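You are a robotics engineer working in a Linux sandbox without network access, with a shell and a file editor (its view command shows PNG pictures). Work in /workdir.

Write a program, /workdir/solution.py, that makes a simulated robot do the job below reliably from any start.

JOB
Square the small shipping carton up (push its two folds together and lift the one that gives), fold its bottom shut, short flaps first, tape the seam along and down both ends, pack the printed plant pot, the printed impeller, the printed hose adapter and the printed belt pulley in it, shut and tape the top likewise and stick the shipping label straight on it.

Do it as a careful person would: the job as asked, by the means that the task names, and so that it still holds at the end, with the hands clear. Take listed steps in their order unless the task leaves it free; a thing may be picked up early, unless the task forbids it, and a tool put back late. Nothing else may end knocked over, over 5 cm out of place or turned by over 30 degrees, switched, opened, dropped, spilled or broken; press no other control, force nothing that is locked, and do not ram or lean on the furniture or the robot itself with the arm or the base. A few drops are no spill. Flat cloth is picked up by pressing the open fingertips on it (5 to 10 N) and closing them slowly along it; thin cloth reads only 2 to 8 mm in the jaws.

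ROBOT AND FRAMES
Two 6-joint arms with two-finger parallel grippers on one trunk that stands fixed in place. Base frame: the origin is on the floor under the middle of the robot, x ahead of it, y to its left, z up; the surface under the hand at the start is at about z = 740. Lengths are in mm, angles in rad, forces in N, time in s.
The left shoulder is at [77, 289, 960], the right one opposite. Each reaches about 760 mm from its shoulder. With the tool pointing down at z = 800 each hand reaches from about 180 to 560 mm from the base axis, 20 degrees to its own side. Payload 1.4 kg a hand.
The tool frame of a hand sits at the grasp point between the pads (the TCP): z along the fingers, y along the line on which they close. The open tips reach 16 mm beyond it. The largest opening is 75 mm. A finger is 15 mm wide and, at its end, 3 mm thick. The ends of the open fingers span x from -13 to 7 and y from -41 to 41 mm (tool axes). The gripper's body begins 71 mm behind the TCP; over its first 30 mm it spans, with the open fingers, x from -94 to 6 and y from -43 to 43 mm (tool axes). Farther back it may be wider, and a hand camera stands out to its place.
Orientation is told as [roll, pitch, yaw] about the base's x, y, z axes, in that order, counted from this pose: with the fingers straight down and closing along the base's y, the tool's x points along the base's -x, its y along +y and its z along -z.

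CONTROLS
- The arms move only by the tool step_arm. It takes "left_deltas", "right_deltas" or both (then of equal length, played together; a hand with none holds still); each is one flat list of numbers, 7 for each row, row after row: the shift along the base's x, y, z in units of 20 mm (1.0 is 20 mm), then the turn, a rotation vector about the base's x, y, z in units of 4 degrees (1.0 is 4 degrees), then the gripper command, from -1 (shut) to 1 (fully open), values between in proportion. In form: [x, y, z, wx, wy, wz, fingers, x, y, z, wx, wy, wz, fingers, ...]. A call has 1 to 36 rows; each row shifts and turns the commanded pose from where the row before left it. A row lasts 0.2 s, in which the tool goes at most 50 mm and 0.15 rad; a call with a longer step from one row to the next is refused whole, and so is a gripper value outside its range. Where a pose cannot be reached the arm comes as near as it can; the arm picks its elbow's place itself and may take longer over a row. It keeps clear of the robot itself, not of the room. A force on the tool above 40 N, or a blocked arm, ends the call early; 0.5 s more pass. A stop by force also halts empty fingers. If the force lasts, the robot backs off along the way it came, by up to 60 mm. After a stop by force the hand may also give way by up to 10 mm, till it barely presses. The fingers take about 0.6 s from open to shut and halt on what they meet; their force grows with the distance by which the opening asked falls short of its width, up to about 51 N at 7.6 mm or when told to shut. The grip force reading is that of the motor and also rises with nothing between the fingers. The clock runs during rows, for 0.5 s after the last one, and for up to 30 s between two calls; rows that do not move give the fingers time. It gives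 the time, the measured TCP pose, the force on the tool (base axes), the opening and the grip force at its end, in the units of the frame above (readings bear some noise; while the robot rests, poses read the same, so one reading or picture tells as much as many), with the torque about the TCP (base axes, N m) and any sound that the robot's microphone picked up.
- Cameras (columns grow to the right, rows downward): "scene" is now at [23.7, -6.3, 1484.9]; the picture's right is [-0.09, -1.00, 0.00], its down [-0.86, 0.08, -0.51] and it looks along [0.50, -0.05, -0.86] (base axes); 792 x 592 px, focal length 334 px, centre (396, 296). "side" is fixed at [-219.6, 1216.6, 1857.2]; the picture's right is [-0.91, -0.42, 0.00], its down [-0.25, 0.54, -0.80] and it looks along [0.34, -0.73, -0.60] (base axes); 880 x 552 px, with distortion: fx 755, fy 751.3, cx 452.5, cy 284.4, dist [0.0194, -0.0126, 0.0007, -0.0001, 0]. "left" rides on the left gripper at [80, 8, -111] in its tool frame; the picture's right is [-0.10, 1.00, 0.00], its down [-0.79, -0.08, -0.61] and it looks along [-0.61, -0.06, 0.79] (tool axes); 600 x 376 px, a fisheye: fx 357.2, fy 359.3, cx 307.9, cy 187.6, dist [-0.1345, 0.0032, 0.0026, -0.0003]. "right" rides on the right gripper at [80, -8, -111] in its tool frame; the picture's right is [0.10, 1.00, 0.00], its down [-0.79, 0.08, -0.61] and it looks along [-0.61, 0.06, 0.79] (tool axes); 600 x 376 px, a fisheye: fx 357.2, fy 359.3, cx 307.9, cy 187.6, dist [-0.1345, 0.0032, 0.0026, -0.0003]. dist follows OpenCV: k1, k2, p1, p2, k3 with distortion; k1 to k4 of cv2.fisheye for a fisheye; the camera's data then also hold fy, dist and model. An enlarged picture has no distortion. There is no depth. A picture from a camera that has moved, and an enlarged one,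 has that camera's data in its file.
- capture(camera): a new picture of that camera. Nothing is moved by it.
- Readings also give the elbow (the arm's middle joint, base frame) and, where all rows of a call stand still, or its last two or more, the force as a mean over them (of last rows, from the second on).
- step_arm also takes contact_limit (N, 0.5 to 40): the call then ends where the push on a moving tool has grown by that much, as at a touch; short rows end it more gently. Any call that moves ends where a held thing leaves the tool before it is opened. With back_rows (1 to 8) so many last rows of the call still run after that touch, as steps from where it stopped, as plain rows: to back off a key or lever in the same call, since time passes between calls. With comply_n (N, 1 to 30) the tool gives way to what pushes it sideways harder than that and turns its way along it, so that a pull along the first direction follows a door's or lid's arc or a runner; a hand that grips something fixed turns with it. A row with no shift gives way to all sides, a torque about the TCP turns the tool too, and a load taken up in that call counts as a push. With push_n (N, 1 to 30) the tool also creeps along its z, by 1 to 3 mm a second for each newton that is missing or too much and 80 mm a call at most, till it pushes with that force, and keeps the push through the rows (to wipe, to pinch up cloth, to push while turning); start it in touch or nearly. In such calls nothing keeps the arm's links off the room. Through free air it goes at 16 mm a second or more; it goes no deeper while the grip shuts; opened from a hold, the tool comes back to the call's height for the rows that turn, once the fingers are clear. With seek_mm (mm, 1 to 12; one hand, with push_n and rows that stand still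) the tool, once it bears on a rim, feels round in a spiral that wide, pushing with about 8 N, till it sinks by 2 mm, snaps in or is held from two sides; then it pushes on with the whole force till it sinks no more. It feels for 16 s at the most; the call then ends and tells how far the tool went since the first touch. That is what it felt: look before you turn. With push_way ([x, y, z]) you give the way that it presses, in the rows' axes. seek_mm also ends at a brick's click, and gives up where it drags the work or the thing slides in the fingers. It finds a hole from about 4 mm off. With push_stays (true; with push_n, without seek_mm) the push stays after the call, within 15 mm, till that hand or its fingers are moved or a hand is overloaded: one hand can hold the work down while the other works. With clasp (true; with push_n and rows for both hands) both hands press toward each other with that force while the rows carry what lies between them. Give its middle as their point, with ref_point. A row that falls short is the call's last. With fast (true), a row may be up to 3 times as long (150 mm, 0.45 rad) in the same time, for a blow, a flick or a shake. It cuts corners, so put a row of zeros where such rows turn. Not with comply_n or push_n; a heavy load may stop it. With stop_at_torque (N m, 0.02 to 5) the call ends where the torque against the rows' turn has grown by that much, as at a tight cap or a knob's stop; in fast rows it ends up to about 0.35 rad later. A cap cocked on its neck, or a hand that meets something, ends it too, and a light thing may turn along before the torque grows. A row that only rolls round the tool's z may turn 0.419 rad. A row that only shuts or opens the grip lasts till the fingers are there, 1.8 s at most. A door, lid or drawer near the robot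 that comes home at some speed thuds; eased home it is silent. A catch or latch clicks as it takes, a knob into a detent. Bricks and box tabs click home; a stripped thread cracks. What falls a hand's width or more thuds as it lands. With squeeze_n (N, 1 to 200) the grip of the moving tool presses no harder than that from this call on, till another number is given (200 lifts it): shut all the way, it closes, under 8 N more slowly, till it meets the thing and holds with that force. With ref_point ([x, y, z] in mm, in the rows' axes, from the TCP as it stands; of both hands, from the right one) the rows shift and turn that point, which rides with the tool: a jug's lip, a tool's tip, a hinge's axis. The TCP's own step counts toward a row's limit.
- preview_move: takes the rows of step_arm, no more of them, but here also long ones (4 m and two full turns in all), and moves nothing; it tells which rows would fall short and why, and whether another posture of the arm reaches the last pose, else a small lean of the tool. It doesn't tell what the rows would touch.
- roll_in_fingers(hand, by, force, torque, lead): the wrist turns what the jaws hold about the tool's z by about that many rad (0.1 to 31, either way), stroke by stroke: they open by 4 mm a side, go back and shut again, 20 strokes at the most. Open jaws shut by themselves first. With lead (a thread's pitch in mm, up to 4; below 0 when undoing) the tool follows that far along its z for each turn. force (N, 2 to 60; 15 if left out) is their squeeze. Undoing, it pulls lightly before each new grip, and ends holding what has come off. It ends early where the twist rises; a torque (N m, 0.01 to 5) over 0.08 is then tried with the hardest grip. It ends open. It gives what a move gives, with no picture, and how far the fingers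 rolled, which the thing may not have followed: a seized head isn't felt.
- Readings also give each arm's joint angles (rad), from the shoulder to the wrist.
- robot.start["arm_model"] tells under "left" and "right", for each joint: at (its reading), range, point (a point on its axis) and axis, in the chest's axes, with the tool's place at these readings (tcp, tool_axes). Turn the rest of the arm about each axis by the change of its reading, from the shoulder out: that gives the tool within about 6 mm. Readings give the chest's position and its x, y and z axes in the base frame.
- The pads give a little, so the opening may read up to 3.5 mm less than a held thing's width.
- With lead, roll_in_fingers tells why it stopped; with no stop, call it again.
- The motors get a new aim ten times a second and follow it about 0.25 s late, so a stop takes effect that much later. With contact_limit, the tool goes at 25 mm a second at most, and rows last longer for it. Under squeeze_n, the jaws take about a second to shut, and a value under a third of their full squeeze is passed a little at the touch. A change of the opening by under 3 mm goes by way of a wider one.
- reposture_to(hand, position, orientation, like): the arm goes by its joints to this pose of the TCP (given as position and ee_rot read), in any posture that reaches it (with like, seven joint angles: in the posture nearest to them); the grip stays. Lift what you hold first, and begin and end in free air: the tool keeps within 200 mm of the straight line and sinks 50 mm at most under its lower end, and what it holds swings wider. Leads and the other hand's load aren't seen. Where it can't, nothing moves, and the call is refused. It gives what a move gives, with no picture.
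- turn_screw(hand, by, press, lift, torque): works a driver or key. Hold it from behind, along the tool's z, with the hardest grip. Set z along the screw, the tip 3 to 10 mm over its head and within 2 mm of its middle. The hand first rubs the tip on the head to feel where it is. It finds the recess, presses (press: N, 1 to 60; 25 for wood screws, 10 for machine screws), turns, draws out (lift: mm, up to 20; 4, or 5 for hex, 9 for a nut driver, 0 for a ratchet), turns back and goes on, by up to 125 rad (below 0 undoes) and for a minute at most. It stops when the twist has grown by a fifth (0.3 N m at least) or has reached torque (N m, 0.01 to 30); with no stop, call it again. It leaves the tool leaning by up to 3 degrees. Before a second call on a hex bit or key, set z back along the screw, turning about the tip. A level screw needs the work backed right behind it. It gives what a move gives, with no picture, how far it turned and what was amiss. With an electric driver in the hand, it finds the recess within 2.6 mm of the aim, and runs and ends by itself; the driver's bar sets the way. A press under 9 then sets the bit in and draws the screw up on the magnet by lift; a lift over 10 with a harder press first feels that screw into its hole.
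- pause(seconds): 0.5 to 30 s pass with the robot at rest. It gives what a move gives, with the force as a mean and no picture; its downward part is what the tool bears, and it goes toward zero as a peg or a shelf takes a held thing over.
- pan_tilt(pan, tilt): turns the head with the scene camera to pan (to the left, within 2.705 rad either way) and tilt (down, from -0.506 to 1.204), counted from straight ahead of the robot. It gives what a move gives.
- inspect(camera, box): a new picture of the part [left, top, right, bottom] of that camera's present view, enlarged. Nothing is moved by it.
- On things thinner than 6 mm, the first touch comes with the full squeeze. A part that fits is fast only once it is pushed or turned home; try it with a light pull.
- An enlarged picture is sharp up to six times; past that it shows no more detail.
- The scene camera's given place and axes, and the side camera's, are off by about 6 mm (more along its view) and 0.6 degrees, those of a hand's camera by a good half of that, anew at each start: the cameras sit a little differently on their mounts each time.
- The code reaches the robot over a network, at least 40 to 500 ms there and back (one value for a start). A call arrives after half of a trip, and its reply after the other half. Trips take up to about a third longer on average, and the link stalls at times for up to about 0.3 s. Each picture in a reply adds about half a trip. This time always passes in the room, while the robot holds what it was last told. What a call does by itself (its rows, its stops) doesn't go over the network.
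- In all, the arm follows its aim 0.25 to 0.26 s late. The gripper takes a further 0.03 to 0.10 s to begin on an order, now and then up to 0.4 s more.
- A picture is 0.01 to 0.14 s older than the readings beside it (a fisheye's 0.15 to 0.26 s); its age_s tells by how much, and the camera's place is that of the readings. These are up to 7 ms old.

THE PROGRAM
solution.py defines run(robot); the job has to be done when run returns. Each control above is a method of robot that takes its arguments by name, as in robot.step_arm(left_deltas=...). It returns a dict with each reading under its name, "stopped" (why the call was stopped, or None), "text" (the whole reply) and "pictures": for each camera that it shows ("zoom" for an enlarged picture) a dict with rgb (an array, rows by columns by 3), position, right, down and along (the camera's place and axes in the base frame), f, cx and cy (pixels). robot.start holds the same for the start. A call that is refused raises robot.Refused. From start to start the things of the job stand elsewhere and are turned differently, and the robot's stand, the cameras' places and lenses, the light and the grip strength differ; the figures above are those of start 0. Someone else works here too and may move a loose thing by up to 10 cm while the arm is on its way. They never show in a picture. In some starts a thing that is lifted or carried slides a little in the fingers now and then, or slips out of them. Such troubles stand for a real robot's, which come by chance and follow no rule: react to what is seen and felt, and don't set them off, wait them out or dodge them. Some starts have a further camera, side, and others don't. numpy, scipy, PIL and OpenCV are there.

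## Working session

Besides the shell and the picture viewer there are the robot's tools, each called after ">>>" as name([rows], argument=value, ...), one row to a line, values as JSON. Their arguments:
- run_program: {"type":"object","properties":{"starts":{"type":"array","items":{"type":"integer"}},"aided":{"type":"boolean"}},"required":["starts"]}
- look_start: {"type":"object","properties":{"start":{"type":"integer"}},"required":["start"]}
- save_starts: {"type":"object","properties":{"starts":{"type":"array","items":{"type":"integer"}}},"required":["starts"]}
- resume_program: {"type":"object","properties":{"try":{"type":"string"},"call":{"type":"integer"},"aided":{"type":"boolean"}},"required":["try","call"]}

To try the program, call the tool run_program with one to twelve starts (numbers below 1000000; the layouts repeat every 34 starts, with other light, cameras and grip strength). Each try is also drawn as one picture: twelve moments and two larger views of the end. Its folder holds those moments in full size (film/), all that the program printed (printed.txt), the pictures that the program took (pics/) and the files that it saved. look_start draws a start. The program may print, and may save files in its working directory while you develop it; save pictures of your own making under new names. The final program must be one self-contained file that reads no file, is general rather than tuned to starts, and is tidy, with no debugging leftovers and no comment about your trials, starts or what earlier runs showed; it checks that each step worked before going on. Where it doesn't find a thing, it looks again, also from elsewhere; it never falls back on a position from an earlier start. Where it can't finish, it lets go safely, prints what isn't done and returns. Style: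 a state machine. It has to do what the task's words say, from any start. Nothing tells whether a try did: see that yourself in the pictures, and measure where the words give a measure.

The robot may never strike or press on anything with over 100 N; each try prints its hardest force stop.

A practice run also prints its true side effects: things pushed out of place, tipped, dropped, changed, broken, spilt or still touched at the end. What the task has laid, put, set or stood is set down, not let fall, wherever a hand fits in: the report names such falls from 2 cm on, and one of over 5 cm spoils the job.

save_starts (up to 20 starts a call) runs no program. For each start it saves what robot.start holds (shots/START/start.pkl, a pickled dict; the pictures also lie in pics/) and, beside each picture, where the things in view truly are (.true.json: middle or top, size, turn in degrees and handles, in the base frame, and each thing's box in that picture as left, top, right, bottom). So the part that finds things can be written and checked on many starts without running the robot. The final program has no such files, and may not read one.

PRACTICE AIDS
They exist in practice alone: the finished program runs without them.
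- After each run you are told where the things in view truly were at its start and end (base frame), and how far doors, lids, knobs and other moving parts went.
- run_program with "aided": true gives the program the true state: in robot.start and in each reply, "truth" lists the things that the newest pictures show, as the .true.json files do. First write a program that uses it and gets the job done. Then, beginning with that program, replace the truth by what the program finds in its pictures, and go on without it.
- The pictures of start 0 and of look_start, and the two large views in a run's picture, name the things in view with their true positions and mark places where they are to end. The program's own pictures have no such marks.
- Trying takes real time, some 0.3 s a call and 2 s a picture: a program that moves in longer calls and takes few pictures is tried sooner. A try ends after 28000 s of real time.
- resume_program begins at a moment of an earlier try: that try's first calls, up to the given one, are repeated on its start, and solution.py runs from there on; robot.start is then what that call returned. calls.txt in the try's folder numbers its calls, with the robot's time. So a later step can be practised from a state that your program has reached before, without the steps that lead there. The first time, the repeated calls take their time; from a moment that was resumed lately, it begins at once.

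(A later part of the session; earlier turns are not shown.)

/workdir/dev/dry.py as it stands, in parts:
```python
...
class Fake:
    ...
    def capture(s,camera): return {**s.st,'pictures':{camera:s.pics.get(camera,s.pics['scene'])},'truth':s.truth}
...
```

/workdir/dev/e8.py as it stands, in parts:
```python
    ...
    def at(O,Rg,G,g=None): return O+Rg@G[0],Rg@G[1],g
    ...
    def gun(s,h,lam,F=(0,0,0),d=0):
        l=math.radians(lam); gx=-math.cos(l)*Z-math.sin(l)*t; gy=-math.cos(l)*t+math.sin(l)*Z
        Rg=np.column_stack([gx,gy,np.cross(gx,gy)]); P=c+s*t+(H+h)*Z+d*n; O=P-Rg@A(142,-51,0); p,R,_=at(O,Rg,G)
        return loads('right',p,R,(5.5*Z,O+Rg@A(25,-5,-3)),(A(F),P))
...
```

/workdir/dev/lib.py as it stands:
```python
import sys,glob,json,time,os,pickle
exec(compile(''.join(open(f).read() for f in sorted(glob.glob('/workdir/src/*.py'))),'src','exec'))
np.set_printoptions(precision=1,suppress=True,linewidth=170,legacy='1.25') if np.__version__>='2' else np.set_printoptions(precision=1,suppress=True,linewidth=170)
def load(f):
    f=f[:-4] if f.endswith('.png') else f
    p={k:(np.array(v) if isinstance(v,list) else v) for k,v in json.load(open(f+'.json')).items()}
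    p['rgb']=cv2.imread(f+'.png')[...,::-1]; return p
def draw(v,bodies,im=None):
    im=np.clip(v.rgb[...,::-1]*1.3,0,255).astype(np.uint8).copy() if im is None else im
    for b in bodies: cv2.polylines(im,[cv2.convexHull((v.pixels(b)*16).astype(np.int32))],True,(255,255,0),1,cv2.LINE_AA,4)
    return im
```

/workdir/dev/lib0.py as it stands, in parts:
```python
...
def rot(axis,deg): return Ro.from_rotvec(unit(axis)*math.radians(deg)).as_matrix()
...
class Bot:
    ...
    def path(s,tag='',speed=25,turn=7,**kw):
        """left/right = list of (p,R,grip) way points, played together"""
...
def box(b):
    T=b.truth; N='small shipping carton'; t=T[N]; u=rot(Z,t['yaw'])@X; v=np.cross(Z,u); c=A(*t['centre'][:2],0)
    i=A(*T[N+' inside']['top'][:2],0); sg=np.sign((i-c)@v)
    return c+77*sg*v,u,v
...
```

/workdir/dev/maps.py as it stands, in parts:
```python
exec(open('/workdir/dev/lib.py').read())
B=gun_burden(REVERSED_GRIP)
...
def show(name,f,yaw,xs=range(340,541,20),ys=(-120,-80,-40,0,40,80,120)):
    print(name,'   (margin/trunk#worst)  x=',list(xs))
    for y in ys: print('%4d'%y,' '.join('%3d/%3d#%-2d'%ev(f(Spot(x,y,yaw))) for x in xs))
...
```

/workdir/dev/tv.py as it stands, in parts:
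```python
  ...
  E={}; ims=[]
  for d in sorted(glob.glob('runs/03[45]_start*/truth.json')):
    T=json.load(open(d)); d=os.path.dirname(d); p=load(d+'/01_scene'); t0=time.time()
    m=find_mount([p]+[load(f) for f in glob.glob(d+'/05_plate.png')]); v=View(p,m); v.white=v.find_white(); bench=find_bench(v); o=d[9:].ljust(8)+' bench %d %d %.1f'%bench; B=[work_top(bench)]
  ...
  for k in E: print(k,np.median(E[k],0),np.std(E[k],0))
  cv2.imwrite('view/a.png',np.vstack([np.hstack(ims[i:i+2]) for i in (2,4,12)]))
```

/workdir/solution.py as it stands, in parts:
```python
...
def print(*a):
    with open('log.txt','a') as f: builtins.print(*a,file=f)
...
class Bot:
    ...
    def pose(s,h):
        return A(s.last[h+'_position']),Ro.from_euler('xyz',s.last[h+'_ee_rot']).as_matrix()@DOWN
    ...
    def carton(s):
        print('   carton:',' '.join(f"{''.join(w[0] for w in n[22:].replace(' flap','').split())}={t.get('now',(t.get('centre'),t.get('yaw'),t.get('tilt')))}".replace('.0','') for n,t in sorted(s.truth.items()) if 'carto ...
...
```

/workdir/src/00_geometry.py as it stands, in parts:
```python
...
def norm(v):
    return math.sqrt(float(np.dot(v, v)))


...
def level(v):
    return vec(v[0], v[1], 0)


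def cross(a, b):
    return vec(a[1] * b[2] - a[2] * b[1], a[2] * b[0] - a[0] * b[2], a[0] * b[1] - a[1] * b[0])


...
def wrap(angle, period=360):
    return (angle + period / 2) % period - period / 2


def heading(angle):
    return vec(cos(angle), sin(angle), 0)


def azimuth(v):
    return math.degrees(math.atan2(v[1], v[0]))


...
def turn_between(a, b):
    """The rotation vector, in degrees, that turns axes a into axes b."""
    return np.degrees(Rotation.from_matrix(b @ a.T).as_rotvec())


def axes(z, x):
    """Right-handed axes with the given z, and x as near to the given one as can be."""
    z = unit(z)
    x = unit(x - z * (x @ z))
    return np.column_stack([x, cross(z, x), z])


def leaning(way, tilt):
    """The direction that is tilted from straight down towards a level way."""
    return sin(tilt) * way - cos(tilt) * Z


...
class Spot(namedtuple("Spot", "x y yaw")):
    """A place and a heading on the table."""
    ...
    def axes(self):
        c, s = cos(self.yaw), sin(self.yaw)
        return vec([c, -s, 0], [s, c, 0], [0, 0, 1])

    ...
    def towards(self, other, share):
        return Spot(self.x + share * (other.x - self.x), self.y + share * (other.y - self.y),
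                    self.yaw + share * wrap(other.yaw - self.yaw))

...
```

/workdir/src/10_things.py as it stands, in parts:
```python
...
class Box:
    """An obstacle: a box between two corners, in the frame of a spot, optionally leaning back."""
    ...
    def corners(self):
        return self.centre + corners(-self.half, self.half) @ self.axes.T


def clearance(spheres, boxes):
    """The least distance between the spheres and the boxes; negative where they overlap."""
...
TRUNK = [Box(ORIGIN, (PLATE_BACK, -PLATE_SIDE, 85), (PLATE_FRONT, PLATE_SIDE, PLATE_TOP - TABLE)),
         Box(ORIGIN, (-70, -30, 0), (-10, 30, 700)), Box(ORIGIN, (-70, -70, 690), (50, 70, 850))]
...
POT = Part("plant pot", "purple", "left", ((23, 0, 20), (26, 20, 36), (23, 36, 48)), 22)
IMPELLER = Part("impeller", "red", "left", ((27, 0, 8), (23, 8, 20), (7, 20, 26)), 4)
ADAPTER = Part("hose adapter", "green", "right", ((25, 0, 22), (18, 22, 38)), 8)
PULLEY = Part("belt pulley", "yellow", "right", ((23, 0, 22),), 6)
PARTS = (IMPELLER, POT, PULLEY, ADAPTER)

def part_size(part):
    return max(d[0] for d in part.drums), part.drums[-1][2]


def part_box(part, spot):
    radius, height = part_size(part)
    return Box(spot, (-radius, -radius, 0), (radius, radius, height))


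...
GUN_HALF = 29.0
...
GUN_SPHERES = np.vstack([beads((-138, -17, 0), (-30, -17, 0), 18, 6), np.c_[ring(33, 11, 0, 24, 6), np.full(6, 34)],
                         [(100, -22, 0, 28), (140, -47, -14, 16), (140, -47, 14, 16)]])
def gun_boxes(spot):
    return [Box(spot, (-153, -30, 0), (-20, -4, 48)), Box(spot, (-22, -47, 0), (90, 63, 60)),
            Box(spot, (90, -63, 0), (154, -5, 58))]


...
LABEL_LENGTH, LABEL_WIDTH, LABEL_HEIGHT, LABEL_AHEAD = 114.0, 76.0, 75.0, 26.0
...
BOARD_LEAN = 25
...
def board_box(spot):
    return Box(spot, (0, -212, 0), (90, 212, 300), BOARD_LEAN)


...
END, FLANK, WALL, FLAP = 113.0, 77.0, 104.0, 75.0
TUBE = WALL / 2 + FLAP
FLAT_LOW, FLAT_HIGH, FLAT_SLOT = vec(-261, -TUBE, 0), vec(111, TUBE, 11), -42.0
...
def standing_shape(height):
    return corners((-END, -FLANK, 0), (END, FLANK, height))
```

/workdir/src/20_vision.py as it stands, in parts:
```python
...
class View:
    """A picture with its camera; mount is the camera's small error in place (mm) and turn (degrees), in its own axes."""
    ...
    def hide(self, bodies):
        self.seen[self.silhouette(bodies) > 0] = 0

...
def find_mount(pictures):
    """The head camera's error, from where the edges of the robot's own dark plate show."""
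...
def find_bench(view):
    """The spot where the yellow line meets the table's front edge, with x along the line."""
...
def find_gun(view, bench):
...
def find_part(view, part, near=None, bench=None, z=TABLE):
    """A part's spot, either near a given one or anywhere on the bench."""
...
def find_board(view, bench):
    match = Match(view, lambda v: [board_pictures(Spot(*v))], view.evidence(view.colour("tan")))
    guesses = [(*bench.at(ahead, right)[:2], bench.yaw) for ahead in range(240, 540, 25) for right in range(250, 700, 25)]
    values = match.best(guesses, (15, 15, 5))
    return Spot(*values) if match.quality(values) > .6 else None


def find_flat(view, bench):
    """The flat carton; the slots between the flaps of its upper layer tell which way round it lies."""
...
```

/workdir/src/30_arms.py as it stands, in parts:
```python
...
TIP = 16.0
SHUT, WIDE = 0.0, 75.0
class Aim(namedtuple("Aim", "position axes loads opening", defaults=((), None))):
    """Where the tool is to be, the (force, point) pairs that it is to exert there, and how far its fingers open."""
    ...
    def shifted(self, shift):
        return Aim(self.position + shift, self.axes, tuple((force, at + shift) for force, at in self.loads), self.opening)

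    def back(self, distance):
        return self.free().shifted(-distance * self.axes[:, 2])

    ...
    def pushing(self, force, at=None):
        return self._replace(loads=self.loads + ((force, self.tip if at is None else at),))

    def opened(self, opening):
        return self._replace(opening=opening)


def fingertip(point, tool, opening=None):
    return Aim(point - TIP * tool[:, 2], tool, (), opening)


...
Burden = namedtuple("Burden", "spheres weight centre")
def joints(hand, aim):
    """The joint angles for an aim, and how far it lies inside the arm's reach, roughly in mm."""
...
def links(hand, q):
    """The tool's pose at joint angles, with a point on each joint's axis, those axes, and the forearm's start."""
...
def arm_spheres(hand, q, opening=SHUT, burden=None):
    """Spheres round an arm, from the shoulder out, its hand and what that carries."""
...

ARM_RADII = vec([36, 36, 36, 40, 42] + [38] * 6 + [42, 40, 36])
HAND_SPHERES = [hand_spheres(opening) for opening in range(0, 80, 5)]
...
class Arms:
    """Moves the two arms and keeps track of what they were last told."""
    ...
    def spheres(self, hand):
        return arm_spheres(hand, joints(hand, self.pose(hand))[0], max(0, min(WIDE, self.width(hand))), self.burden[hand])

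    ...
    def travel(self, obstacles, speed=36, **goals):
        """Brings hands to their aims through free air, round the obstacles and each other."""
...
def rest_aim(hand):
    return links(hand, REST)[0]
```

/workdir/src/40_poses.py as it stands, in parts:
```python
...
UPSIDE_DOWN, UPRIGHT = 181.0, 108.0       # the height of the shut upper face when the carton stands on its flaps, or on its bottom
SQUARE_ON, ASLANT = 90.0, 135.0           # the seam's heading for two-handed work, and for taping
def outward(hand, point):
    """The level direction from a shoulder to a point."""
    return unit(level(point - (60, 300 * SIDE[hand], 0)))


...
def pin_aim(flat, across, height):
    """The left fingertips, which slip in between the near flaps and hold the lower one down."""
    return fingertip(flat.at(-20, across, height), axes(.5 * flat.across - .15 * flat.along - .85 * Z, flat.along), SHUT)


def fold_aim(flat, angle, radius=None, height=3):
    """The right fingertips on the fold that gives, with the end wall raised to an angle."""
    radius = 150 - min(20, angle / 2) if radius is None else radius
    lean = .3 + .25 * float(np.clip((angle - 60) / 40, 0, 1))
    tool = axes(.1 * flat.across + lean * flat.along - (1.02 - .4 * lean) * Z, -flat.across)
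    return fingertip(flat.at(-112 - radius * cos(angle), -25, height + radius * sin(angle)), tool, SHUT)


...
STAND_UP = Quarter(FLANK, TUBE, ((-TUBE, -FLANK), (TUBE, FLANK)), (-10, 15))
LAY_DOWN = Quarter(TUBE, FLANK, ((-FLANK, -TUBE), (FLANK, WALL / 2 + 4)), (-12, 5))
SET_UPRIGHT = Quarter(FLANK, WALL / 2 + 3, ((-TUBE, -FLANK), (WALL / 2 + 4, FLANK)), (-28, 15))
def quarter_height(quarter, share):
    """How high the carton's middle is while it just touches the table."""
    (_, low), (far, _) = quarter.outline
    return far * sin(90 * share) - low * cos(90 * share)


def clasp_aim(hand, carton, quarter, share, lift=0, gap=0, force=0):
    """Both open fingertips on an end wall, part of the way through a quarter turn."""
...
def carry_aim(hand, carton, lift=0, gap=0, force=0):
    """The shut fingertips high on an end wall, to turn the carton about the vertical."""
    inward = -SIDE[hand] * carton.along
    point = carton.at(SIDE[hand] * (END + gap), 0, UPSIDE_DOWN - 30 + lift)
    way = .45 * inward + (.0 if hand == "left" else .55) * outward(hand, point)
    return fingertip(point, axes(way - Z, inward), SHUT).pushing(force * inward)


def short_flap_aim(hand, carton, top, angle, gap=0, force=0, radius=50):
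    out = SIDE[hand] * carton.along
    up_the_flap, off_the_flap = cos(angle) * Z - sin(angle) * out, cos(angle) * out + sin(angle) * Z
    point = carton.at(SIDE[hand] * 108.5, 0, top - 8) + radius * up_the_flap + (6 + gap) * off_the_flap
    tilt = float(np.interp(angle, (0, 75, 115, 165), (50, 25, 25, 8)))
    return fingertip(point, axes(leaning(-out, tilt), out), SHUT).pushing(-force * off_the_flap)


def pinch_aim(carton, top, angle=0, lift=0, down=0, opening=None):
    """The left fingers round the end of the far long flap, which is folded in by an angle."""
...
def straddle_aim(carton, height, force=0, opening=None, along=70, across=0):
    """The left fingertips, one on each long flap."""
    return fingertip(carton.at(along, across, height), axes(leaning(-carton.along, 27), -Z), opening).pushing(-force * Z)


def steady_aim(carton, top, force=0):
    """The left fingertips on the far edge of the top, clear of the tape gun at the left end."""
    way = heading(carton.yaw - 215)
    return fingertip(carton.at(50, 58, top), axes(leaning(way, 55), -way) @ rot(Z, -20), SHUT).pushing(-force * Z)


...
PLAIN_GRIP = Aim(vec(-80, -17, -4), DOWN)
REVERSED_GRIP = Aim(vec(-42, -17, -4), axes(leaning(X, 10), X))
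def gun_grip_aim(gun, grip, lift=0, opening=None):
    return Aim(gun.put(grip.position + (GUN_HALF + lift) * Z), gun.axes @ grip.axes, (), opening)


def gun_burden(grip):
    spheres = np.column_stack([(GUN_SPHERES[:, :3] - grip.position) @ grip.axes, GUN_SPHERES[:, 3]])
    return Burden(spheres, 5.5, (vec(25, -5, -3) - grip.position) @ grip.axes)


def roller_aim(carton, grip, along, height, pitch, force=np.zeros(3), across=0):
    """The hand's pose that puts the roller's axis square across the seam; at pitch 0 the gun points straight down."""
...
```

```bash
cd /workdir; python3 - <<'E'
s=open('src/40_poses.py').read()
s=s.replace('''    way = .45 * inward + (.0 if hand == "left" else .55) * outward(hand, point)
    return fingertip(point, axes(way - Z, inward), SHUT).pushing(force * inward)''','''    if hand == "left":
        tool = axes(.7 * inward + .15 * carton.across - Z, -carton.across - inward)
    else:
        tool = axes(.45 * inward + .55 * outward(hand, point) - Z, inward)
    return fingertip(point, tool, SHUT).pushing(force * inward)''')
open('src/40_poses.py','w').write(s)
E
cat > dev/p1.py <<'E'
def run(robot):
    A=Arms(robot); out=open('log.txt','w'); B=gun_burden(REVERSED_GRIP)
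    A.travel([],left=rest_aim('left').opened(0),right=rest_aim('right').opened(0))
    def test(tag,h,a):
        q0=joints(h,A.pose(h))[0]; q=joints(h,a)[0]; up=joints(h,a.shifted(150*Z))[0]
        P=[A.command[h]]+[links(h,k)[0] for k in list(np.linspace(q0,up,7)[1:])+[q]]; rows=[]
        for u,v in zip(P,P[1:]): rows+=[*(v.position-u.position)/20,*turn_between(u.axes,v.axes)/4,-1]
        t=robot.preview_move(**{h+'_deltas':[float(x) for x in rows]})['text']; S=arm_spheres(h,q); c=[clearance(s[None],TRUNK) for s in S]
        print(tag,'%d #%d'%(min(c),np.argmin(c)),'| ok' if 'every row is in reach' in t else t[:110].replace('\n',' '),file=out)
    for x in (380,395,410,425,440):
        test('pin %d'%x,'left',pin_aim(Spot(x,0,90),-140,0))
    for x in (380,400,420,440,460):
        test('roll %d'%x,'left',pinch_aim(Spot(x,-100,135),108,76))
    for x in (380,400,420,440,460):
        test('far %d'%x,'right',roller_aim(Spot(x,-100,135),REVERSED_GRIP,124,53,60))
    for x in (360,380,400,420):
        test('near %d'%x,'right',roller_aim(Spot(x,-100,135),REVERSED_GRIP,-124,60,-15))
    robot.pan_tilt(pan=0,tilt=1.05); robot.capture(camera='scene')
E
cat src/*.py dev/p1.py > solution.py; cat > dev/t2.py <<'E'
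exec(open('/workdir/dev/maps.py').read().split('if __name__')[0])
xs=range(360,521,30);show('carry',ca,135,xs,(-120,-60,0)); show('carry',ca,90,xs,(-60,0))
E
python3 dev/t2.py
```

```text
carry    (margin/trunk#worst)  x= [360, 390, 420, 450, 480, 510]
-120  90/ 44#1   64/ 44#1   38/ 53#1   12/ 63#1  -14/ 53#1  -41/ 47#1 
 -60  91/ 44#1   65/ 44#1   39/ 53#1   12/ 63#1  -14/ 52#1  -41/ 46#1 
   0  85/ 44#1   60/ 44#1   34/ 53#1    7/ 60#1  -19/ 52#1  -46/ 46#1 
carry    (margin/trunk#worst)  x= [360, 390, 420, 450, 480, 510]
 -60 100/ 82#5   99/ 80#5   98/ 78#5   75/ 76#0   49/ 72#0   23/ 67#0 
   0  57/ 82#5   60/ 81#5   62/ 80#5   65/ 77#5   56/ 74#0   30/ 69#0 
```

>>> run_program(starts=[12], aided=true)

```text
start 12: the program ran to its end; ended at 6 s after 22 calls; force stops 0; side effects: none; picture: runs/040_start12/film.png
truly, at the start (base frame, mm): small shipping carton middle [447.0, 88.0, 742.0], turned -88.0 degrees; printed plant pot middle [481.0, 465.0, 764.0], turned 58.0 degrees; small shipping carton inside top [402.0, 87.0, 818.0], turned -88.0 degrees; printed impeller middle [414.0, 333.0, 753.0], turned -19.0 degrees; printed hose adapter middle [433.0, -208.0, 759.0], turned -24.0 degrees; printed belt pulley middle [403.0, -368.0, 751.0], turned -136.0 degrees; shipping label middle [600.0, 331.0, 815.0], turned -46.0 degrees; small shipping carton back bottom flap middle [362.0, -64.0, 751.0], turned to 0.0 degrees (shut 90.0, open 0.0); cooling duct middle [455.0, 582.0, 750.0], turned -90.0 degrees; small shipping carton front bottom flap middle [358.0, 86.0, 742.0], turned to 0.0 degrees (shut 90.0, open 0.0); steel thumb nut middle [450.0, 700.0, 749.0], turned -90.0 degrees; small shipping carton back wall middle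 [451.0, -61.0, 751.0], turned to 178.0 degrees (shut 90.0, open 0.0); small shipping carton left bottom flap middle [361.0, 121.0, 748.0], turned to 0.0 degrees (shut 90.0, open 0.0); silicone heater cover middle [540.0, 570.0, 751.0], turned -90.0 degrees; small shipping carton left wall middle [446.0, 123.0, 748.0], turned to 2.0 degrees (shut 90.0, open 0.0); small shipping carton back top flap middle [540.0, -59.0, 751.0], turned to 0.0 degrees (shut 90.0, open 0.0)
truly, at the end (base frame, mm): small shipping carton middle [447.0, 88.0, 742.0], turned -88.0 degrees; printed plant pot middle [481.0, 465.0, 764.0], turned 58.0 degrees; small shipping carton inside top [402.0, 87.0, 818.0], turned -88.0 degrees; printed impeller middle [414.0, 333.0, 753.0], turned -19.0 degrees; printed hose adapter middle [433.0, -208.0, 759.0], turned -24.0 degrees; printed belt pulley middle [403.0, -368.0, 751.0], turned -136.0 degrees; shipping label middle [600.0, 331.0, 815.0], turned -46.0 degrees
truly, parts that move: small shipping carton back bottom flap turns from 90 (shut) to 0 (open) degrees: 0 at the start, 0 to 0 on the way, 0 at the end; small shipping carton front bottom flap turns from 90 (shut) to 0 (open) degrees: 0 at the start, 0 to 0 on the way, 0 at the end; small shipping carton back wall turns from 90 (shut) to 0 (open) degrees: 178 at the start, 178 to 178 on the way, 178 at the end; small shipping carton left bottom flap turns from 90 (shut) to 0 (open) degrees: 0 at the start, 0 to 0 on the way, 0 at the end; small shipping carton left wall turns from 90 (shut) to 0 (open) degrees: 2 at the start, 2 to 2 on the way, 2 at the end; small shipping carton back top flap turns from 90 (shut) to 0 (open) degrees: 0 at the start, 0 to 0 on the way, 0 at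 the end
```

```bash
cd /workdir; cat runs/040_start12/log.txt; ls runs/040_start12/pics | tail -3
```

```text
pin 380 -31 #12 left hand would fall short: row 7 (row 7: the arm would meet the robot's body; short by 59.0 mm and 0.0 rad; n
pin 395 -29 #12 left hand would fall short: row 7 (row 7: the arm would meet the robot's body; short by 46.0 mm and 0.0 rad; n
pin 410 -16 #12 | ok
pin 425 -2 #12 | ok
pin 440 12 #12 | ok
roll 380 -35 #11 left hand would fall short: row 7 (row 7: the arm would meet the robot's body; short by 6.0 mm and 0.0 rad; no
roll 400 -26 #10 left hand would fall short: row 7 (row 7: the arm would meet the robot's body; short by 8.0 mm and 0.0 rad; no
roll 420 -10 #10 left hand would fall short: row 7 (row 7: the arm would meet the robot's body; short by 5.0 mm and 0.0 rad; no
roll 440 5 #10 | ok
roll 460 22 #10 | ok
far 380 -30 #21 | ok
far 400 -13 #21 | ok
far 420 -8 #27 | ok
far 440 0 #27 | ok
far 460 14 #25 | ok
near 360 82 #0 | ok
near 380 81 #0 | ok
near 400 80 #0 | ok
near 420 78 #0 | ok
000_side.png
023_scene.json
023_scene.png
```

```bash
cd /workdir; python3 - <<'E'
s=open('src/40_poses.py').read()
s=s.replace('.45 * inward + .55 * outward(hand, point) - Z','.6 * inward + .85 * outward(hand, point) - Z')
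s+='''def part_aim(part, spot, way, tilt, height=0, opening=None):
    """The fingers round a part, the tool leaning along a way with its camera trailing."""
    return Aim(spot.at(0, 0, height + part.grip + TIP * cos(tilt)), axes(leaning(way, tilt), -way), (), opening)


def part_burden(part, tilt):
    radius, height = part_size(part)
    down = vec(sin(tilt), 0, cos(tilt))
    return Burden(np.r_[down * (part.grip + TIP * cos(tilt) - height / 2), radius + 3][None], 0, np.zeros(3))


# Where each part goes in the carton (along, across), and how far the tool leans so that the hand fits in.
SLOTS = {IMPELLER: (-71, 17, 34), PULLEY: (73, -17, 35), ADAPTER: (28, 16, 15), POT: (-21, -16, 11)}


def slot_aim(part, carton, height, along=None):
    slot, across, tilt = SLOTS[part]
    spot = Spot(*carton.at(slot if along is None else along, across)[:2], 0)
    return part_aim(part, spot, -SIDE[part.hand] * carton.along, tilt, height)


def label_aim(label, height, skew, tilt, depth=13, opening=None):
    """The left fingers above and below the label's free end, coming at it from an angle to its length."""
    way = heading(label.yaw + 180 + skew)
    return fingertip(label.at(LABEL_LENGTH / 2, 0, height) + depth * way, axes(leaning(way, 90 - tilt), cross(Z, way)), opening)


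'''
open('src/40_poses.py','w').write(s)
s=open('src/10_things.py').read()
s=s.replace('PARTS = (IMPELLER, POT, PULLEY, ADAPTER)','PARTS = (IMPELLER, PULLEY, ADAPTER, POT)')
s+='''def room_boxes(bench):
    """The walls, the door beside the bench, and the next job's things beyond the yellow line."""
    return [Box(bench, (-900, -1200, -200), (700, -1010, 900)), Box(bench, (-900, -1200, -200), (-80, -905, 900)),
            Box(bench, (630, -1200, -200), (800, 900, 900)), Box(bench, (70, 40, 0), (300, 150, 45)),
            Box(bench, (50, 150, 0), (330, 700, 95)), Box(Spot(*bench.at(370, -220)[:2], bench.yaw), (0, -215, 0), (90, 215, 300), BOARD_LEAN)]


def table_box(bench):
    return Box(bench, (0, -1010, -40), (630, 900, 0))


def cloud(spot, low, high):
    """Points, as spheres of no size, that fill the lower and the upper face of a box."""
    x, y = (np.linspace(a, b, math.ceil((b - a) / 38) + 1) for a, b in zip(low[:2], high[:2]))
    return spot.put(np.stack(np.meshgrid(x, y, (low[2], high[2]), [0.]), -1).reshape(-1, 4))


'''
open('src/10_things.py','w').write(s)
s=open('src/30_arms.py').read()
s=s.replace('[38] * 6 + [42, 40, 36]','[38] * 6 + [40, 33, 34]')
open('src/30_arms.py','w').write(s)
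E
cat > src/50_plan.py <<'E'
# ---------------------------------------------------------------- where to work

class Sweep:
    """The room that some poses take up, with the carton's or the gun's own, and how near they come to the arms' limits."""

    def __init__(self, poses, *clouds):
        self.reach, spheres = 999, []
        for hand, aim, *burden in poses:
            q, spare = joints(hand, aim)
            self.reach = min(self.reach, spare)
            spheres.append(arm_spheres(hand, q, aim.opening or SHUT, *burden))
        self.spheres = np.vstack(spheres + list(clouds))

    def cost(self, obstacles, room=22):
        return shortfall(self.reach, 35) + shortfall(clearance(self.spheres, TRUNK), 14) + shortfall(clearance(self.spheres, obstacles), room)


def shortfall(value, wanted):
    return max(0, wanted - value) ** 2


def cheapest(cost, candidates):
    costs = [cost(candidate) for candidate in candidates]
    return candidates[int(np.argmin(costs))], min(costs)


def squaring_sweep(flat):
    poses = [("left", pin_aim(flat, -140, 0))] + [("right", fold_aim(flat, angle)) for angle in (30, 90, 135)]
    poses += [("right", fold_aim(flat, 0, 163))] + [(hand, clasp_aim(hand, flat, STAND_UP, 0, 0, 20)) for hand in HANDS]
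    leaning_wall = [cloud(flat, (END + rise, -TUBE, rise), (END + rise, TUBE, rise)) for rise in (25, 50, 75, 105)]
    return Sweep(poses, cloud(flat, FLAT_LOW, FLAT_HIGH), *leaning_wall)


def square_on_sweep(carton):
    poses = [("left", pinch_aim(carton, top, opening=50).back(back)) for top in (UPRIGHT, UPSIDE_DOWN) for back in (0, 60)]
    for hand in HANDS:
        poses += [(hand, clasp_aim(hand, carton, quarter, share, lift, gap)) for quarter in (STAND_UP, LAY_DOWN, SET_UPRIGHT)
                  for share, lift, gap in ((0, 0, 22), (.25, 15, 0), (1, 15, 0), (1, 0, 22))]
        poses += [(hand, short_flap_aim(hand, carton, UPSIDE_DOWN, angle)) for angle in (0, 160)]
    return Sweep(poses, cloud(carton, (-END, -TUBE, 0), (END, TUBE, 2 * FLANK)))


def taping_sweep(carton):
    poses = [(hand, carry_aim(hand, carton, 20, 22)) for hand in HANDS]
    for top in (UPRIGHT, UPSIDE_DOWN):
        poses += [("left", pinch_aim(carton, top, 66)), ("left", straddle_aim(carton, top + 70)), ("left", steady_aim(carton, top))]
        poses += [("right", roller_aim(carton, REVERSED_GRIP, along, top + up, pitch), gun_burden(REVERSED_GRIP))
                  for along, up, pitch in ((-145, -50, -15), (-135, 20, -15), (98, 7, 15), (124, -50, 52), (150, 40, 40))]
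    return Sweep(poses, cloud(carton, (-END, -FLANK, 0), (END, FLANK, UPSIDE_DOWN)))


def gun_sweep(gun, grips):
    poses = [("right", gun_grip_aim(gun, grip, lift, 56)) for grip in grips for lift in (0, 70)]
    return Sweep(poses, gun.put(GUN_SPHERES + vec(0, 0, GUN_HALF, 0)))


def part_sweep(part, spot, way, tilt):
    aim = part_aim(part, spot, way, tilt, opening=WIDE)
    return Sweep([(part.hand, aim), (part.hand, aim.shifted(70 * Z))])


def best_grasp(part, spot, tilts, obstacles):
    """The way and tilt for picking up a part, and what they cost."""
    natural = azimuth(outward(part.hand, spot.origin))

    def cost(choice):
        return part_sweep(part, spot, heading(natural + choice[0]), choice[1]).cost(obstacles, 16) + (choice[0] / 20) ** 2 + choice[1] / 5

    (turn, tilt), least = cheapest(cost, [(turn, tilt) for turn in range(-105, 106, 15) for tilt in tilts])
    return heading(natural + turn), tilt, least


class Plan:
    """Spots for squaring the carton, for two-handed work, for taping, and for laying the gun down in between."""

    def __init__(self, scene):
        self.scene = scene
        self.fixed = scene.fixed_boxes()
        self.parts = [part_box(part, spot) for part, spot in scene.parts.items()]
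        home = gun_boxes(scene.gun)
        self.square_on = self.station(square_on_sweep, SQUARE_ON, Spot(425, 0, 0), FLANK + 15, self.fixed + home)
        self.taping = self.station(taping_sweep, ASLANT, Spot(450, -80, 0), 130, self.fixed)
        self.squaring = self.station(squaring_sweep, SQUARE_ON, scene.carton, 142, self.fixed + home)
        if self.squaring_cost(scene.carton) < self.squaring_cost(self.squaring) + 60:
            self.squaring = scene.carton
        self.later = np.vstack([square_on_sweep(self.square_on).spheres, taping_sweep(self.taping).spheres])
        self.parking = self.parking_spot()

    def inland(self, point):
        """How far a point lies behind the table's front edge."""
        return (point - self.scene.bench.origin) @ self.scene.bench.along

    def in_the_way(self, spheres, room=14):
        return sum(120 for box in self.parts if clearance(spheres, [box]) < room)

    def station_cost(self, sweep_of, spot, inland, obstacles):
        sweep = sweep_of(spot)
        return sweep.cost(obstacles) + self.in_the_way(sweep.spheres) + 3 * shortfall(self.inland(spot.origin), inland)

    def squaring_cost(self, flat):
        return self.station_cost(squaring_sweep, flat, 142, self.fixed + gun_boxes(self.scene.gun)) + shortfall(8, abs(wrap(flat.yaw - SQUARE_ON)))

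    def station(self, sweep_of, yaw, liked, inland, obstacles):
        def cost(spot):
            return self.station_cost(sweep_of, spot, inland, obstacles) + (spot.off(liked)[0] / 12) ** 2

        best = cheapest(cost, [Spot(x, y, yaw) for x in range(390, 520, 30) for y in range(-180, 121, 40)])[0]
        return cheapest(cost, [Spot(best.x + x, best.y + y, yaw) for x in range(-20, 21, 8) for y in (-20, 0, 20)])[0]

    def parking_cost(self, gun):
        if min(self.inland(gun.at(along)) for along in (-130, 130)) < 25 or clearance(gun.put(GUN_SPHERES + vec(0, 0, GUN_HALF, 0)), self.fixed) < 5:
            return 1e6
        sweep = gun_sweep(gun, (PLAIN_GRIP, REVERSED_GRIP))
        carton = Box(self.taping, (-END, -FLANK, 0), (END, FLANK, UPSIDE_DOWN))
        return sweep.cost(self.fixed + [carton]) + self.in_the_way(sweep.spheres, 28) + shortfall(clearance(self.later, gun_boxes(gun)), 22)

    def parking_spot(self):
        spots = [Spot(x, y, yaw) for x in range(260, 621, 45) for y in range(-540, -259, 45) for yaw in (*range(-130, -50, 15), *range(45, 125, 15))]
        best = cheapest(self.parking_cost, spots)[0]
        return cheapest(self.parking_cost, [Spot(best.x + x, best.y + y, best.yaw + yaw) for x in range(-24, 25, 12)
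                                            for y in range(-24, 25, 12) for yaw in (-7, 0, 7)])[0]

    def busy(self):
        """Spheres for all the room that the work will need."""
        flat = self.scene.carton
        dragged = [cloud(flat.towards(self.squaring, share), FLAT_LOW, FLAT_HIGH) for share in np.linspace(0, 1, 6)]
        turned = [cloud(self.square_on.towards(self.taping, share), (-END, -FLANK, 0), (END, FLANK, 10)) for share in (.3, .6)]
        return np.vstack([self.later, squaring_sweep(self.squaring).spheres, *dragged, *turned,
                          gun_sweep(self.parking, (PLAIN_GRIP, REVERSED_GRIP)).spheres, gun_sweep(self.scene.gun, (PLAIN_GRIP,)).spheres])

    def part_cost(self, part, spot, busy):
        """How badly a part at a spot hinders the work, or is out of reach when its turn comes."""
        others = [part_box(other, at) for other, at in self.scene.parts.items() if other != part]
        carton = Box(self.square_on, (-END - 35, -FLANK, 0), (END + 35, FLANK, UPSIDE_DOWN))
        grasp = best_grasp(part, spot, (SLOTS[part][2],), self.fixed + others + gun_boxes(self.parking) + [carton])[2]
        return grasp + 4 * shortfall(clearance(busy, [part_box(part, spot)]), 16)

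    def better_spot(self, part):
        """A spot to which a part should be moved before the work begins, or None."""
        busy, spot, bench = self.busy(), self.scene.parts[part], self.scene.bench
        present = self.part_cost(part, spot, busy)
        if present < 200:
            return None
        now = self.scene.boxes(without=part)
        spots = [Spot(*bench.at(ahead, right)[:2], 0) for ahead in range(42, 400, 28) for right in range(20, 960, 28)]
        spots = [s for s in spots if 190 < norm(level(s.origin - (60, 300 * SIDE[part.hand], 0))) < 560
                 and clearance(np.r_[s.at(0, 0, 20), 27][None], now) > 22]
        spots = sorted(spots, key=lambda s: 4 * shortfall(clearance(busy, [part_box(part, s)]), 25) + s.off(spot)[0] / 10)[:25]
        if not spots:
            return None
        best, cost = cheapest(lambda s: self.part_cost(part, s, busy) + s.off(spot)[0] / 10, spots)
        return best if cost < present - 60 else None


class Scene:
    """Where the things are, as last seen or left."""

    def __init__(self):
        self.bench = self.board = self.feeder = self.gun = self.carton = None
        self.carton_size = (FLAT_LOW, FLAT_HIGH)
        self.parts = {}

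    def fixed_boxes(self):
        boxes = room_boxes(self.bench) if self.bench else []
        boxes += [board_box(self.board)] if self.board else []
        return boxes + ([Box(self.feeder, (-59, -60, 0), (59, 60, 76))] if self.feeder else [])

    def boxes(self, without=None):
        boxes = self.fixed_boxes() + [part_box(part, spot) for part, spot in self.parts.items() if part != without]
        boxes += gun_boxes(self.gun) if self.gun and without != "gun" else []
        return boxes + ([Box(self.carton, *self.carton_size)] if self.carton and without != "carton" else [])


E
cat > dev/tp.py <<'E'
exec(open('/workdir/dev/lib.py').read())
def scene_of(d):
    if os.path.exists(d+'/scene.pkl'):
        sc=Scene(); D=pickle.load(open(d+'/scene.pkl','rb'))
        for k in ('bench','board','feeder','gun','carton'): setattr(sc,k,Spot(*D[k]) if D[k] else None)
        sc.parts={p:Spot(*D['parts'][p.name]) for p in PARTS if p.name in D['parts']}; return sc
    p=load(d+'/01_scene'); m=find_mount([p]); v=View(p,m); sc=Scene(); b=sc.bench=find_bench(v); sc.gun=find_gun(v,b); sc.carton=find_flat(v,b)
    T=json.load(open(d+'/truth.json'))['shipping label']; sc.feeder=Spot(*Spot(*T['centre'][:2],T['yaw']-90).at(-26)[:2],T['yaw']-90)
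    v.hide([x.corners() for x in gun_boxes(sc.gun)]); sc.parts={p:find_part(v,p,bench=b) for p in PARTS}; v.hide([sc.carton.put(corners(FLAT_LOW,FLAT_HIGH))]); sc.board=find_board(v,b); return sc
def sketch(sc,pl,moves,name):
    im=np.full((330,560,3),255,np.uint8); P=lambda p:np.int32(np.c_[(560-p[:,1])*.45,(880-p[:,0])*.45])
    def poly(p,c): cv2.polylines(im,[cv2.convexHull(P(p))],True,c,1,cv2.LINE_AA)
    poly(table_box(sc.bench).corners(),(0,0,0)); poly(TRUNK[0].corners(),(0,0,0))
    for b in sc.boxes(): poly(b.corners(),(130,130,130))
    poly(pl.squaring.put(corners(FLAT_LOW,FLAT_HIGH)),(0,120,255)); poly(pl.square_on.put(standing_shape(1)),(0,160,0)); poly(pl.taping.put(standing_shape(1)),(255,0,0))
    for b in gun_boxes(pl.parking): poly(b.corners(),(0,0,255))
    for a,b in moves: cv2.arrowedLine(im,*map(tuple,P(vec(a.origin,b.origin)).tolist()),(255,0,255),2)
    cv2.putText(im,name,(5,320),0,.6,(0,0,0),2); return im
ims=[]
for d in sys.argv[1:]:
    sc=scene_of(d); t=time.time(); pl=Plan(sc); I=lambda s:'%d,%d,%d'%s
    def info(sw,obs): return 'r%d t%d o%d'%(sw.reach,clearance(sw.spheres,TRUNK),clearance(sw.spheres,obs))
    o='%s e%d F %s %s%s| S %s %s| T %s %s| P %s c%d'%(d[9:],sc.bench.x,I(pl.squaring),info(squaring_sweep(pl.squaring),pl.fixed),'' if pl.squaring is sc.carton else ' drag',I(pl.square_on),info(square_on_sweep(pl.square_on),pl.fixed),I(pl.taping),info(taping_sweep(pl.taping),pl.fixed),I(pl.parking),pl.parking_cost(pl.parking))
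    mv=[]
    for p in sc.parts:
        s=pl.better_spot(p)
        if s: mv.append((sc.parts[p],s)); sc.parts[p]=s
    busy=pl.busy(); print(o,'| parts',[int(pl.part_cost(p,s,busy)) for p,s in sc.parts.items()],'mv',len(mv),'t%d'%(time.time()-t)); ims.append(sketch(sc,pl,mv,d[9:]))
while len(ims)%3: ims.append(ims[0]*0)
cv2.imwrite('view/a.png',np.vstack([np.hstack(ims[i:i+3]) for i in range(0,len(ims),3)]))
E
python3 dev/tp.py runs/034_start{0,1} runs/035_start{2,5,6,9,10,13,19,22,25,28}
```

```text
start0 e247 F 446,0,90 r78 t25 o18 drag| S 400,0,90 r35 t64 o23| T 446,-80,135 r49 t26 o38| P 371,-495,-130 c0 | parts [6, 7, 3, 5] mv 2 t2
start1 e196 F 506,0,90 r71 t62 o-3 drag| S 424,-40,90 r21 t59 o-5| T 454,-80,135 r44 t31 o42| P 485,-417,-115 c0 | parts [67, 7, 3, 11] mv 1 t2
start2 e245 F 430,40,90 r43 t9 o13 drag| S 400,0,90 r35 t64 o22| T 446,-80,135 r49 t26 o53| P 461,-417,-115 c0 | parts [6, 7, 5, 4] mv 1 t1
start5 e346 F 490,-100,90 r43 t60 o23 drag| S 438,0,90 r35 t58 o41| T 476,-60,135 r41 t46 o113| P 575,-372,-85 c78 | parts [29, 7, 3, 7] mv 4 t2
start6 e197 F 424,100,90 r25 t3 o-6 drag| S 400,0,90 r35 t64 o19| T 402,-120,135 r48 t0 o4| P 374,-438,-123 c0 | parts [11, 16, 5, 2] mv 1 t1
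start9 e196 F 432,-20,90 r55 t11 o2 drag| S 410,-40,90 r13 t61 o0| T 446,-80,135 r49 t26 o39| P 326,-507,-137 c0 | parts [11, 16, 17, 4] mv 0 t2
start10 e295 F 446,-20,90 r65 t25 o87 drag| S 432,-20,90 r27 t58 o36| T 446,-80,135 r49 t26 o84| P 485,-417,-115 c0 | parts [8, 9, 3, 2] mv 1 t2
start13 e296 F 438,-100,90 r36 t17 o59 drag| S 424,20,90 r33 t60 o18| T 446,-80,135 r49 t26 o115| P 473,-519,-122 c0 | parts [111, 36, 10, 2] mv 3 t2
start19 e249 F 470,60,90 r55 t44 o29 drag| S 424,0,90 r44 t60 o36| T 446,-80,135 r49 t26 o71| P 530,-384,53 c0 | parts [7, 7, 3, 2] mv 1 t2
start22 e344 F 506,60,90 r51 t61 o17 drag| S 438,0,90 r35 t58 o105| T 476,-60,135 r41 t46 o106| P 473,-417,-115 c240 | parts [6, 7, 405, 2] mv 4 t2
start25 e244 F 438,-80,90 r38 t17 o22 drag| S 400,0,90 r35 t64 o20| T 424,-80,135 r60 t12 o24| P 371,-552,-137 c0 | parts [7, 9, 5, 4] mv 3 t2
start28 e245 F 432,20,90 r55 t11 o18 drag| S 416,-40,90 r18 t60 o11| T 424,-120,135 r37 t15 o24| P 383,-495,-130 c0 | parts [9, 7, 3, 11] mv 1 t2
```

View /workdir/view/a.png

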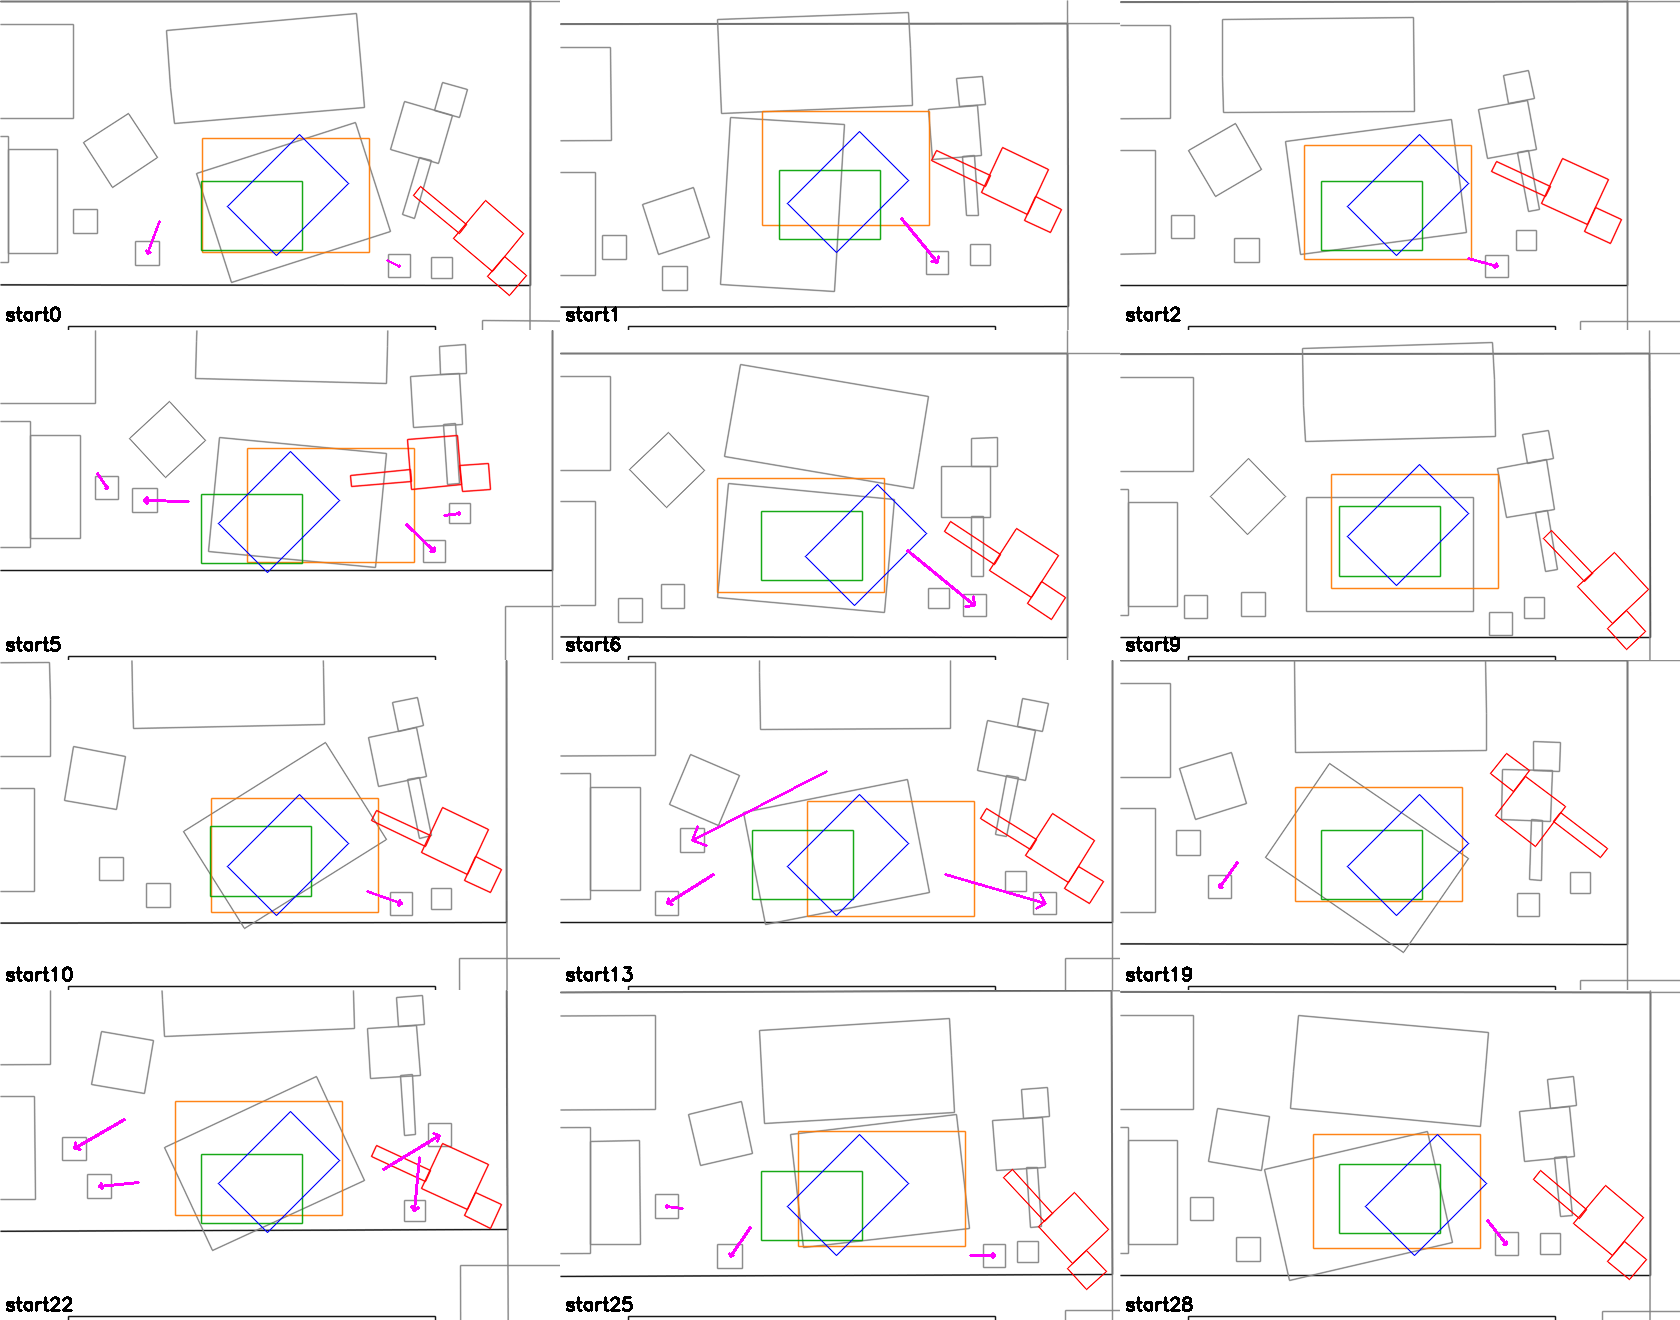

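```bash
cd /workdir; cat > dev/t2.py <<'E'
exec(open('/workdir/dev/lib.py').read())
import itertools
def aim(hand,c,Q,share,lift,gap,th,b0,b1,ax):
    inward,turn=-SIDE[hand]*c.along,rot(c.along,90*share); slant=b0+(b1-b0)*share
    tool=turn@axes(cos(slant)*leaning(c.across,90-th)+sin(slant)*inward,inward)
    return fingertip(c.at(SIDE[hand]*(END+gap),0,quarter_height(Q,share)+lift)+turn@(ax[0]*c.across+ax[1]*Z),tool,60)
for name,Q,axs in (('stand',STAND_UP,[(a,b) for a in (-25,-10) for b in (15,28,40)]),('lay',LAY_DOWN,[(a,b) for a in (-35,-12) for b in (0,14)]),('up',SET_UPRIGHT,[(-30,b) for b in (15,28,40)])):
    out=[]
    for th,b0,b1,ax in itertools.product((20,27,34,40),(50,56,62),(44,50,56,62),axs):
        r=[];z=999;ext=0
        for x,y in ((400,0),(420,-50),(440,0)):
            c=Spot(x,y,90); m=999
            for h in HANDS:
                for s,l,g in ((0,0,20),(.25,15,0),(.5,15,0),(1,15,0),(1,0,20)):
                    q,sp=joints(h,aim(h,c,Q,s,l,g,th,b0,b1,ax)); m=min(m,sp)
                    if x==400 and h=='left':
                        S=arm_spheres(h,q,60); S=S[S[:,1]>190]; z=min(z,(S[:,2]-S[:,3]).min()-740)
            r.append(int(m))
        out.append((min(min(r),(z-45)*1.),r,int(z),th,b0,b1,ax))
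    print(name); [print('  ',o[1:]) for o in sorted(out,reverse=True)[:5]]
E
python3 dev/t2.py
```

```text
stand
   ([22, 18, 50], 59, 20, 56, 62, (-10, 40))
   ([22, 18, 48], 59, 20, 56, 56, (-10, 40))
   ([22, 18, 40], 59, 20, 56, 50, (-10, 40))
   ([22, 18, 31], 59, 20, 56, 44, (-10, 40))
   ([35, 25, 48], 56, 20, 62, 56, (-10, 40))
lay
   ([49, 30, 40], 74, 27, 50, 44, (-35, 0))
   ([49, 34, 49], 74, 27, 50, 50, (-35, 0))
   ([66, 25, 39], 74, 27, 62, 50, (-35, 14))
   ([62, 25, 39], 74, 27, 56, 50, (-35, 14))
   ([47, 25, 39], 74, 27, 50, 50, (-35, 14))
up
   ([53, 14, 19], 58, 27, 56, 44, (-30, 40))
   ([43, 14, 19], 58, 27, 50, 44, (-30, 40))
   ([54, 14, 19], 54, 27, 62, 44, (-30, 40))
   ([21, 9, 49], 56, 20, 62, 44, (-30, 40))
   ([30, 24, 31], 52, 27, 50, 44, (-30, 28))
```

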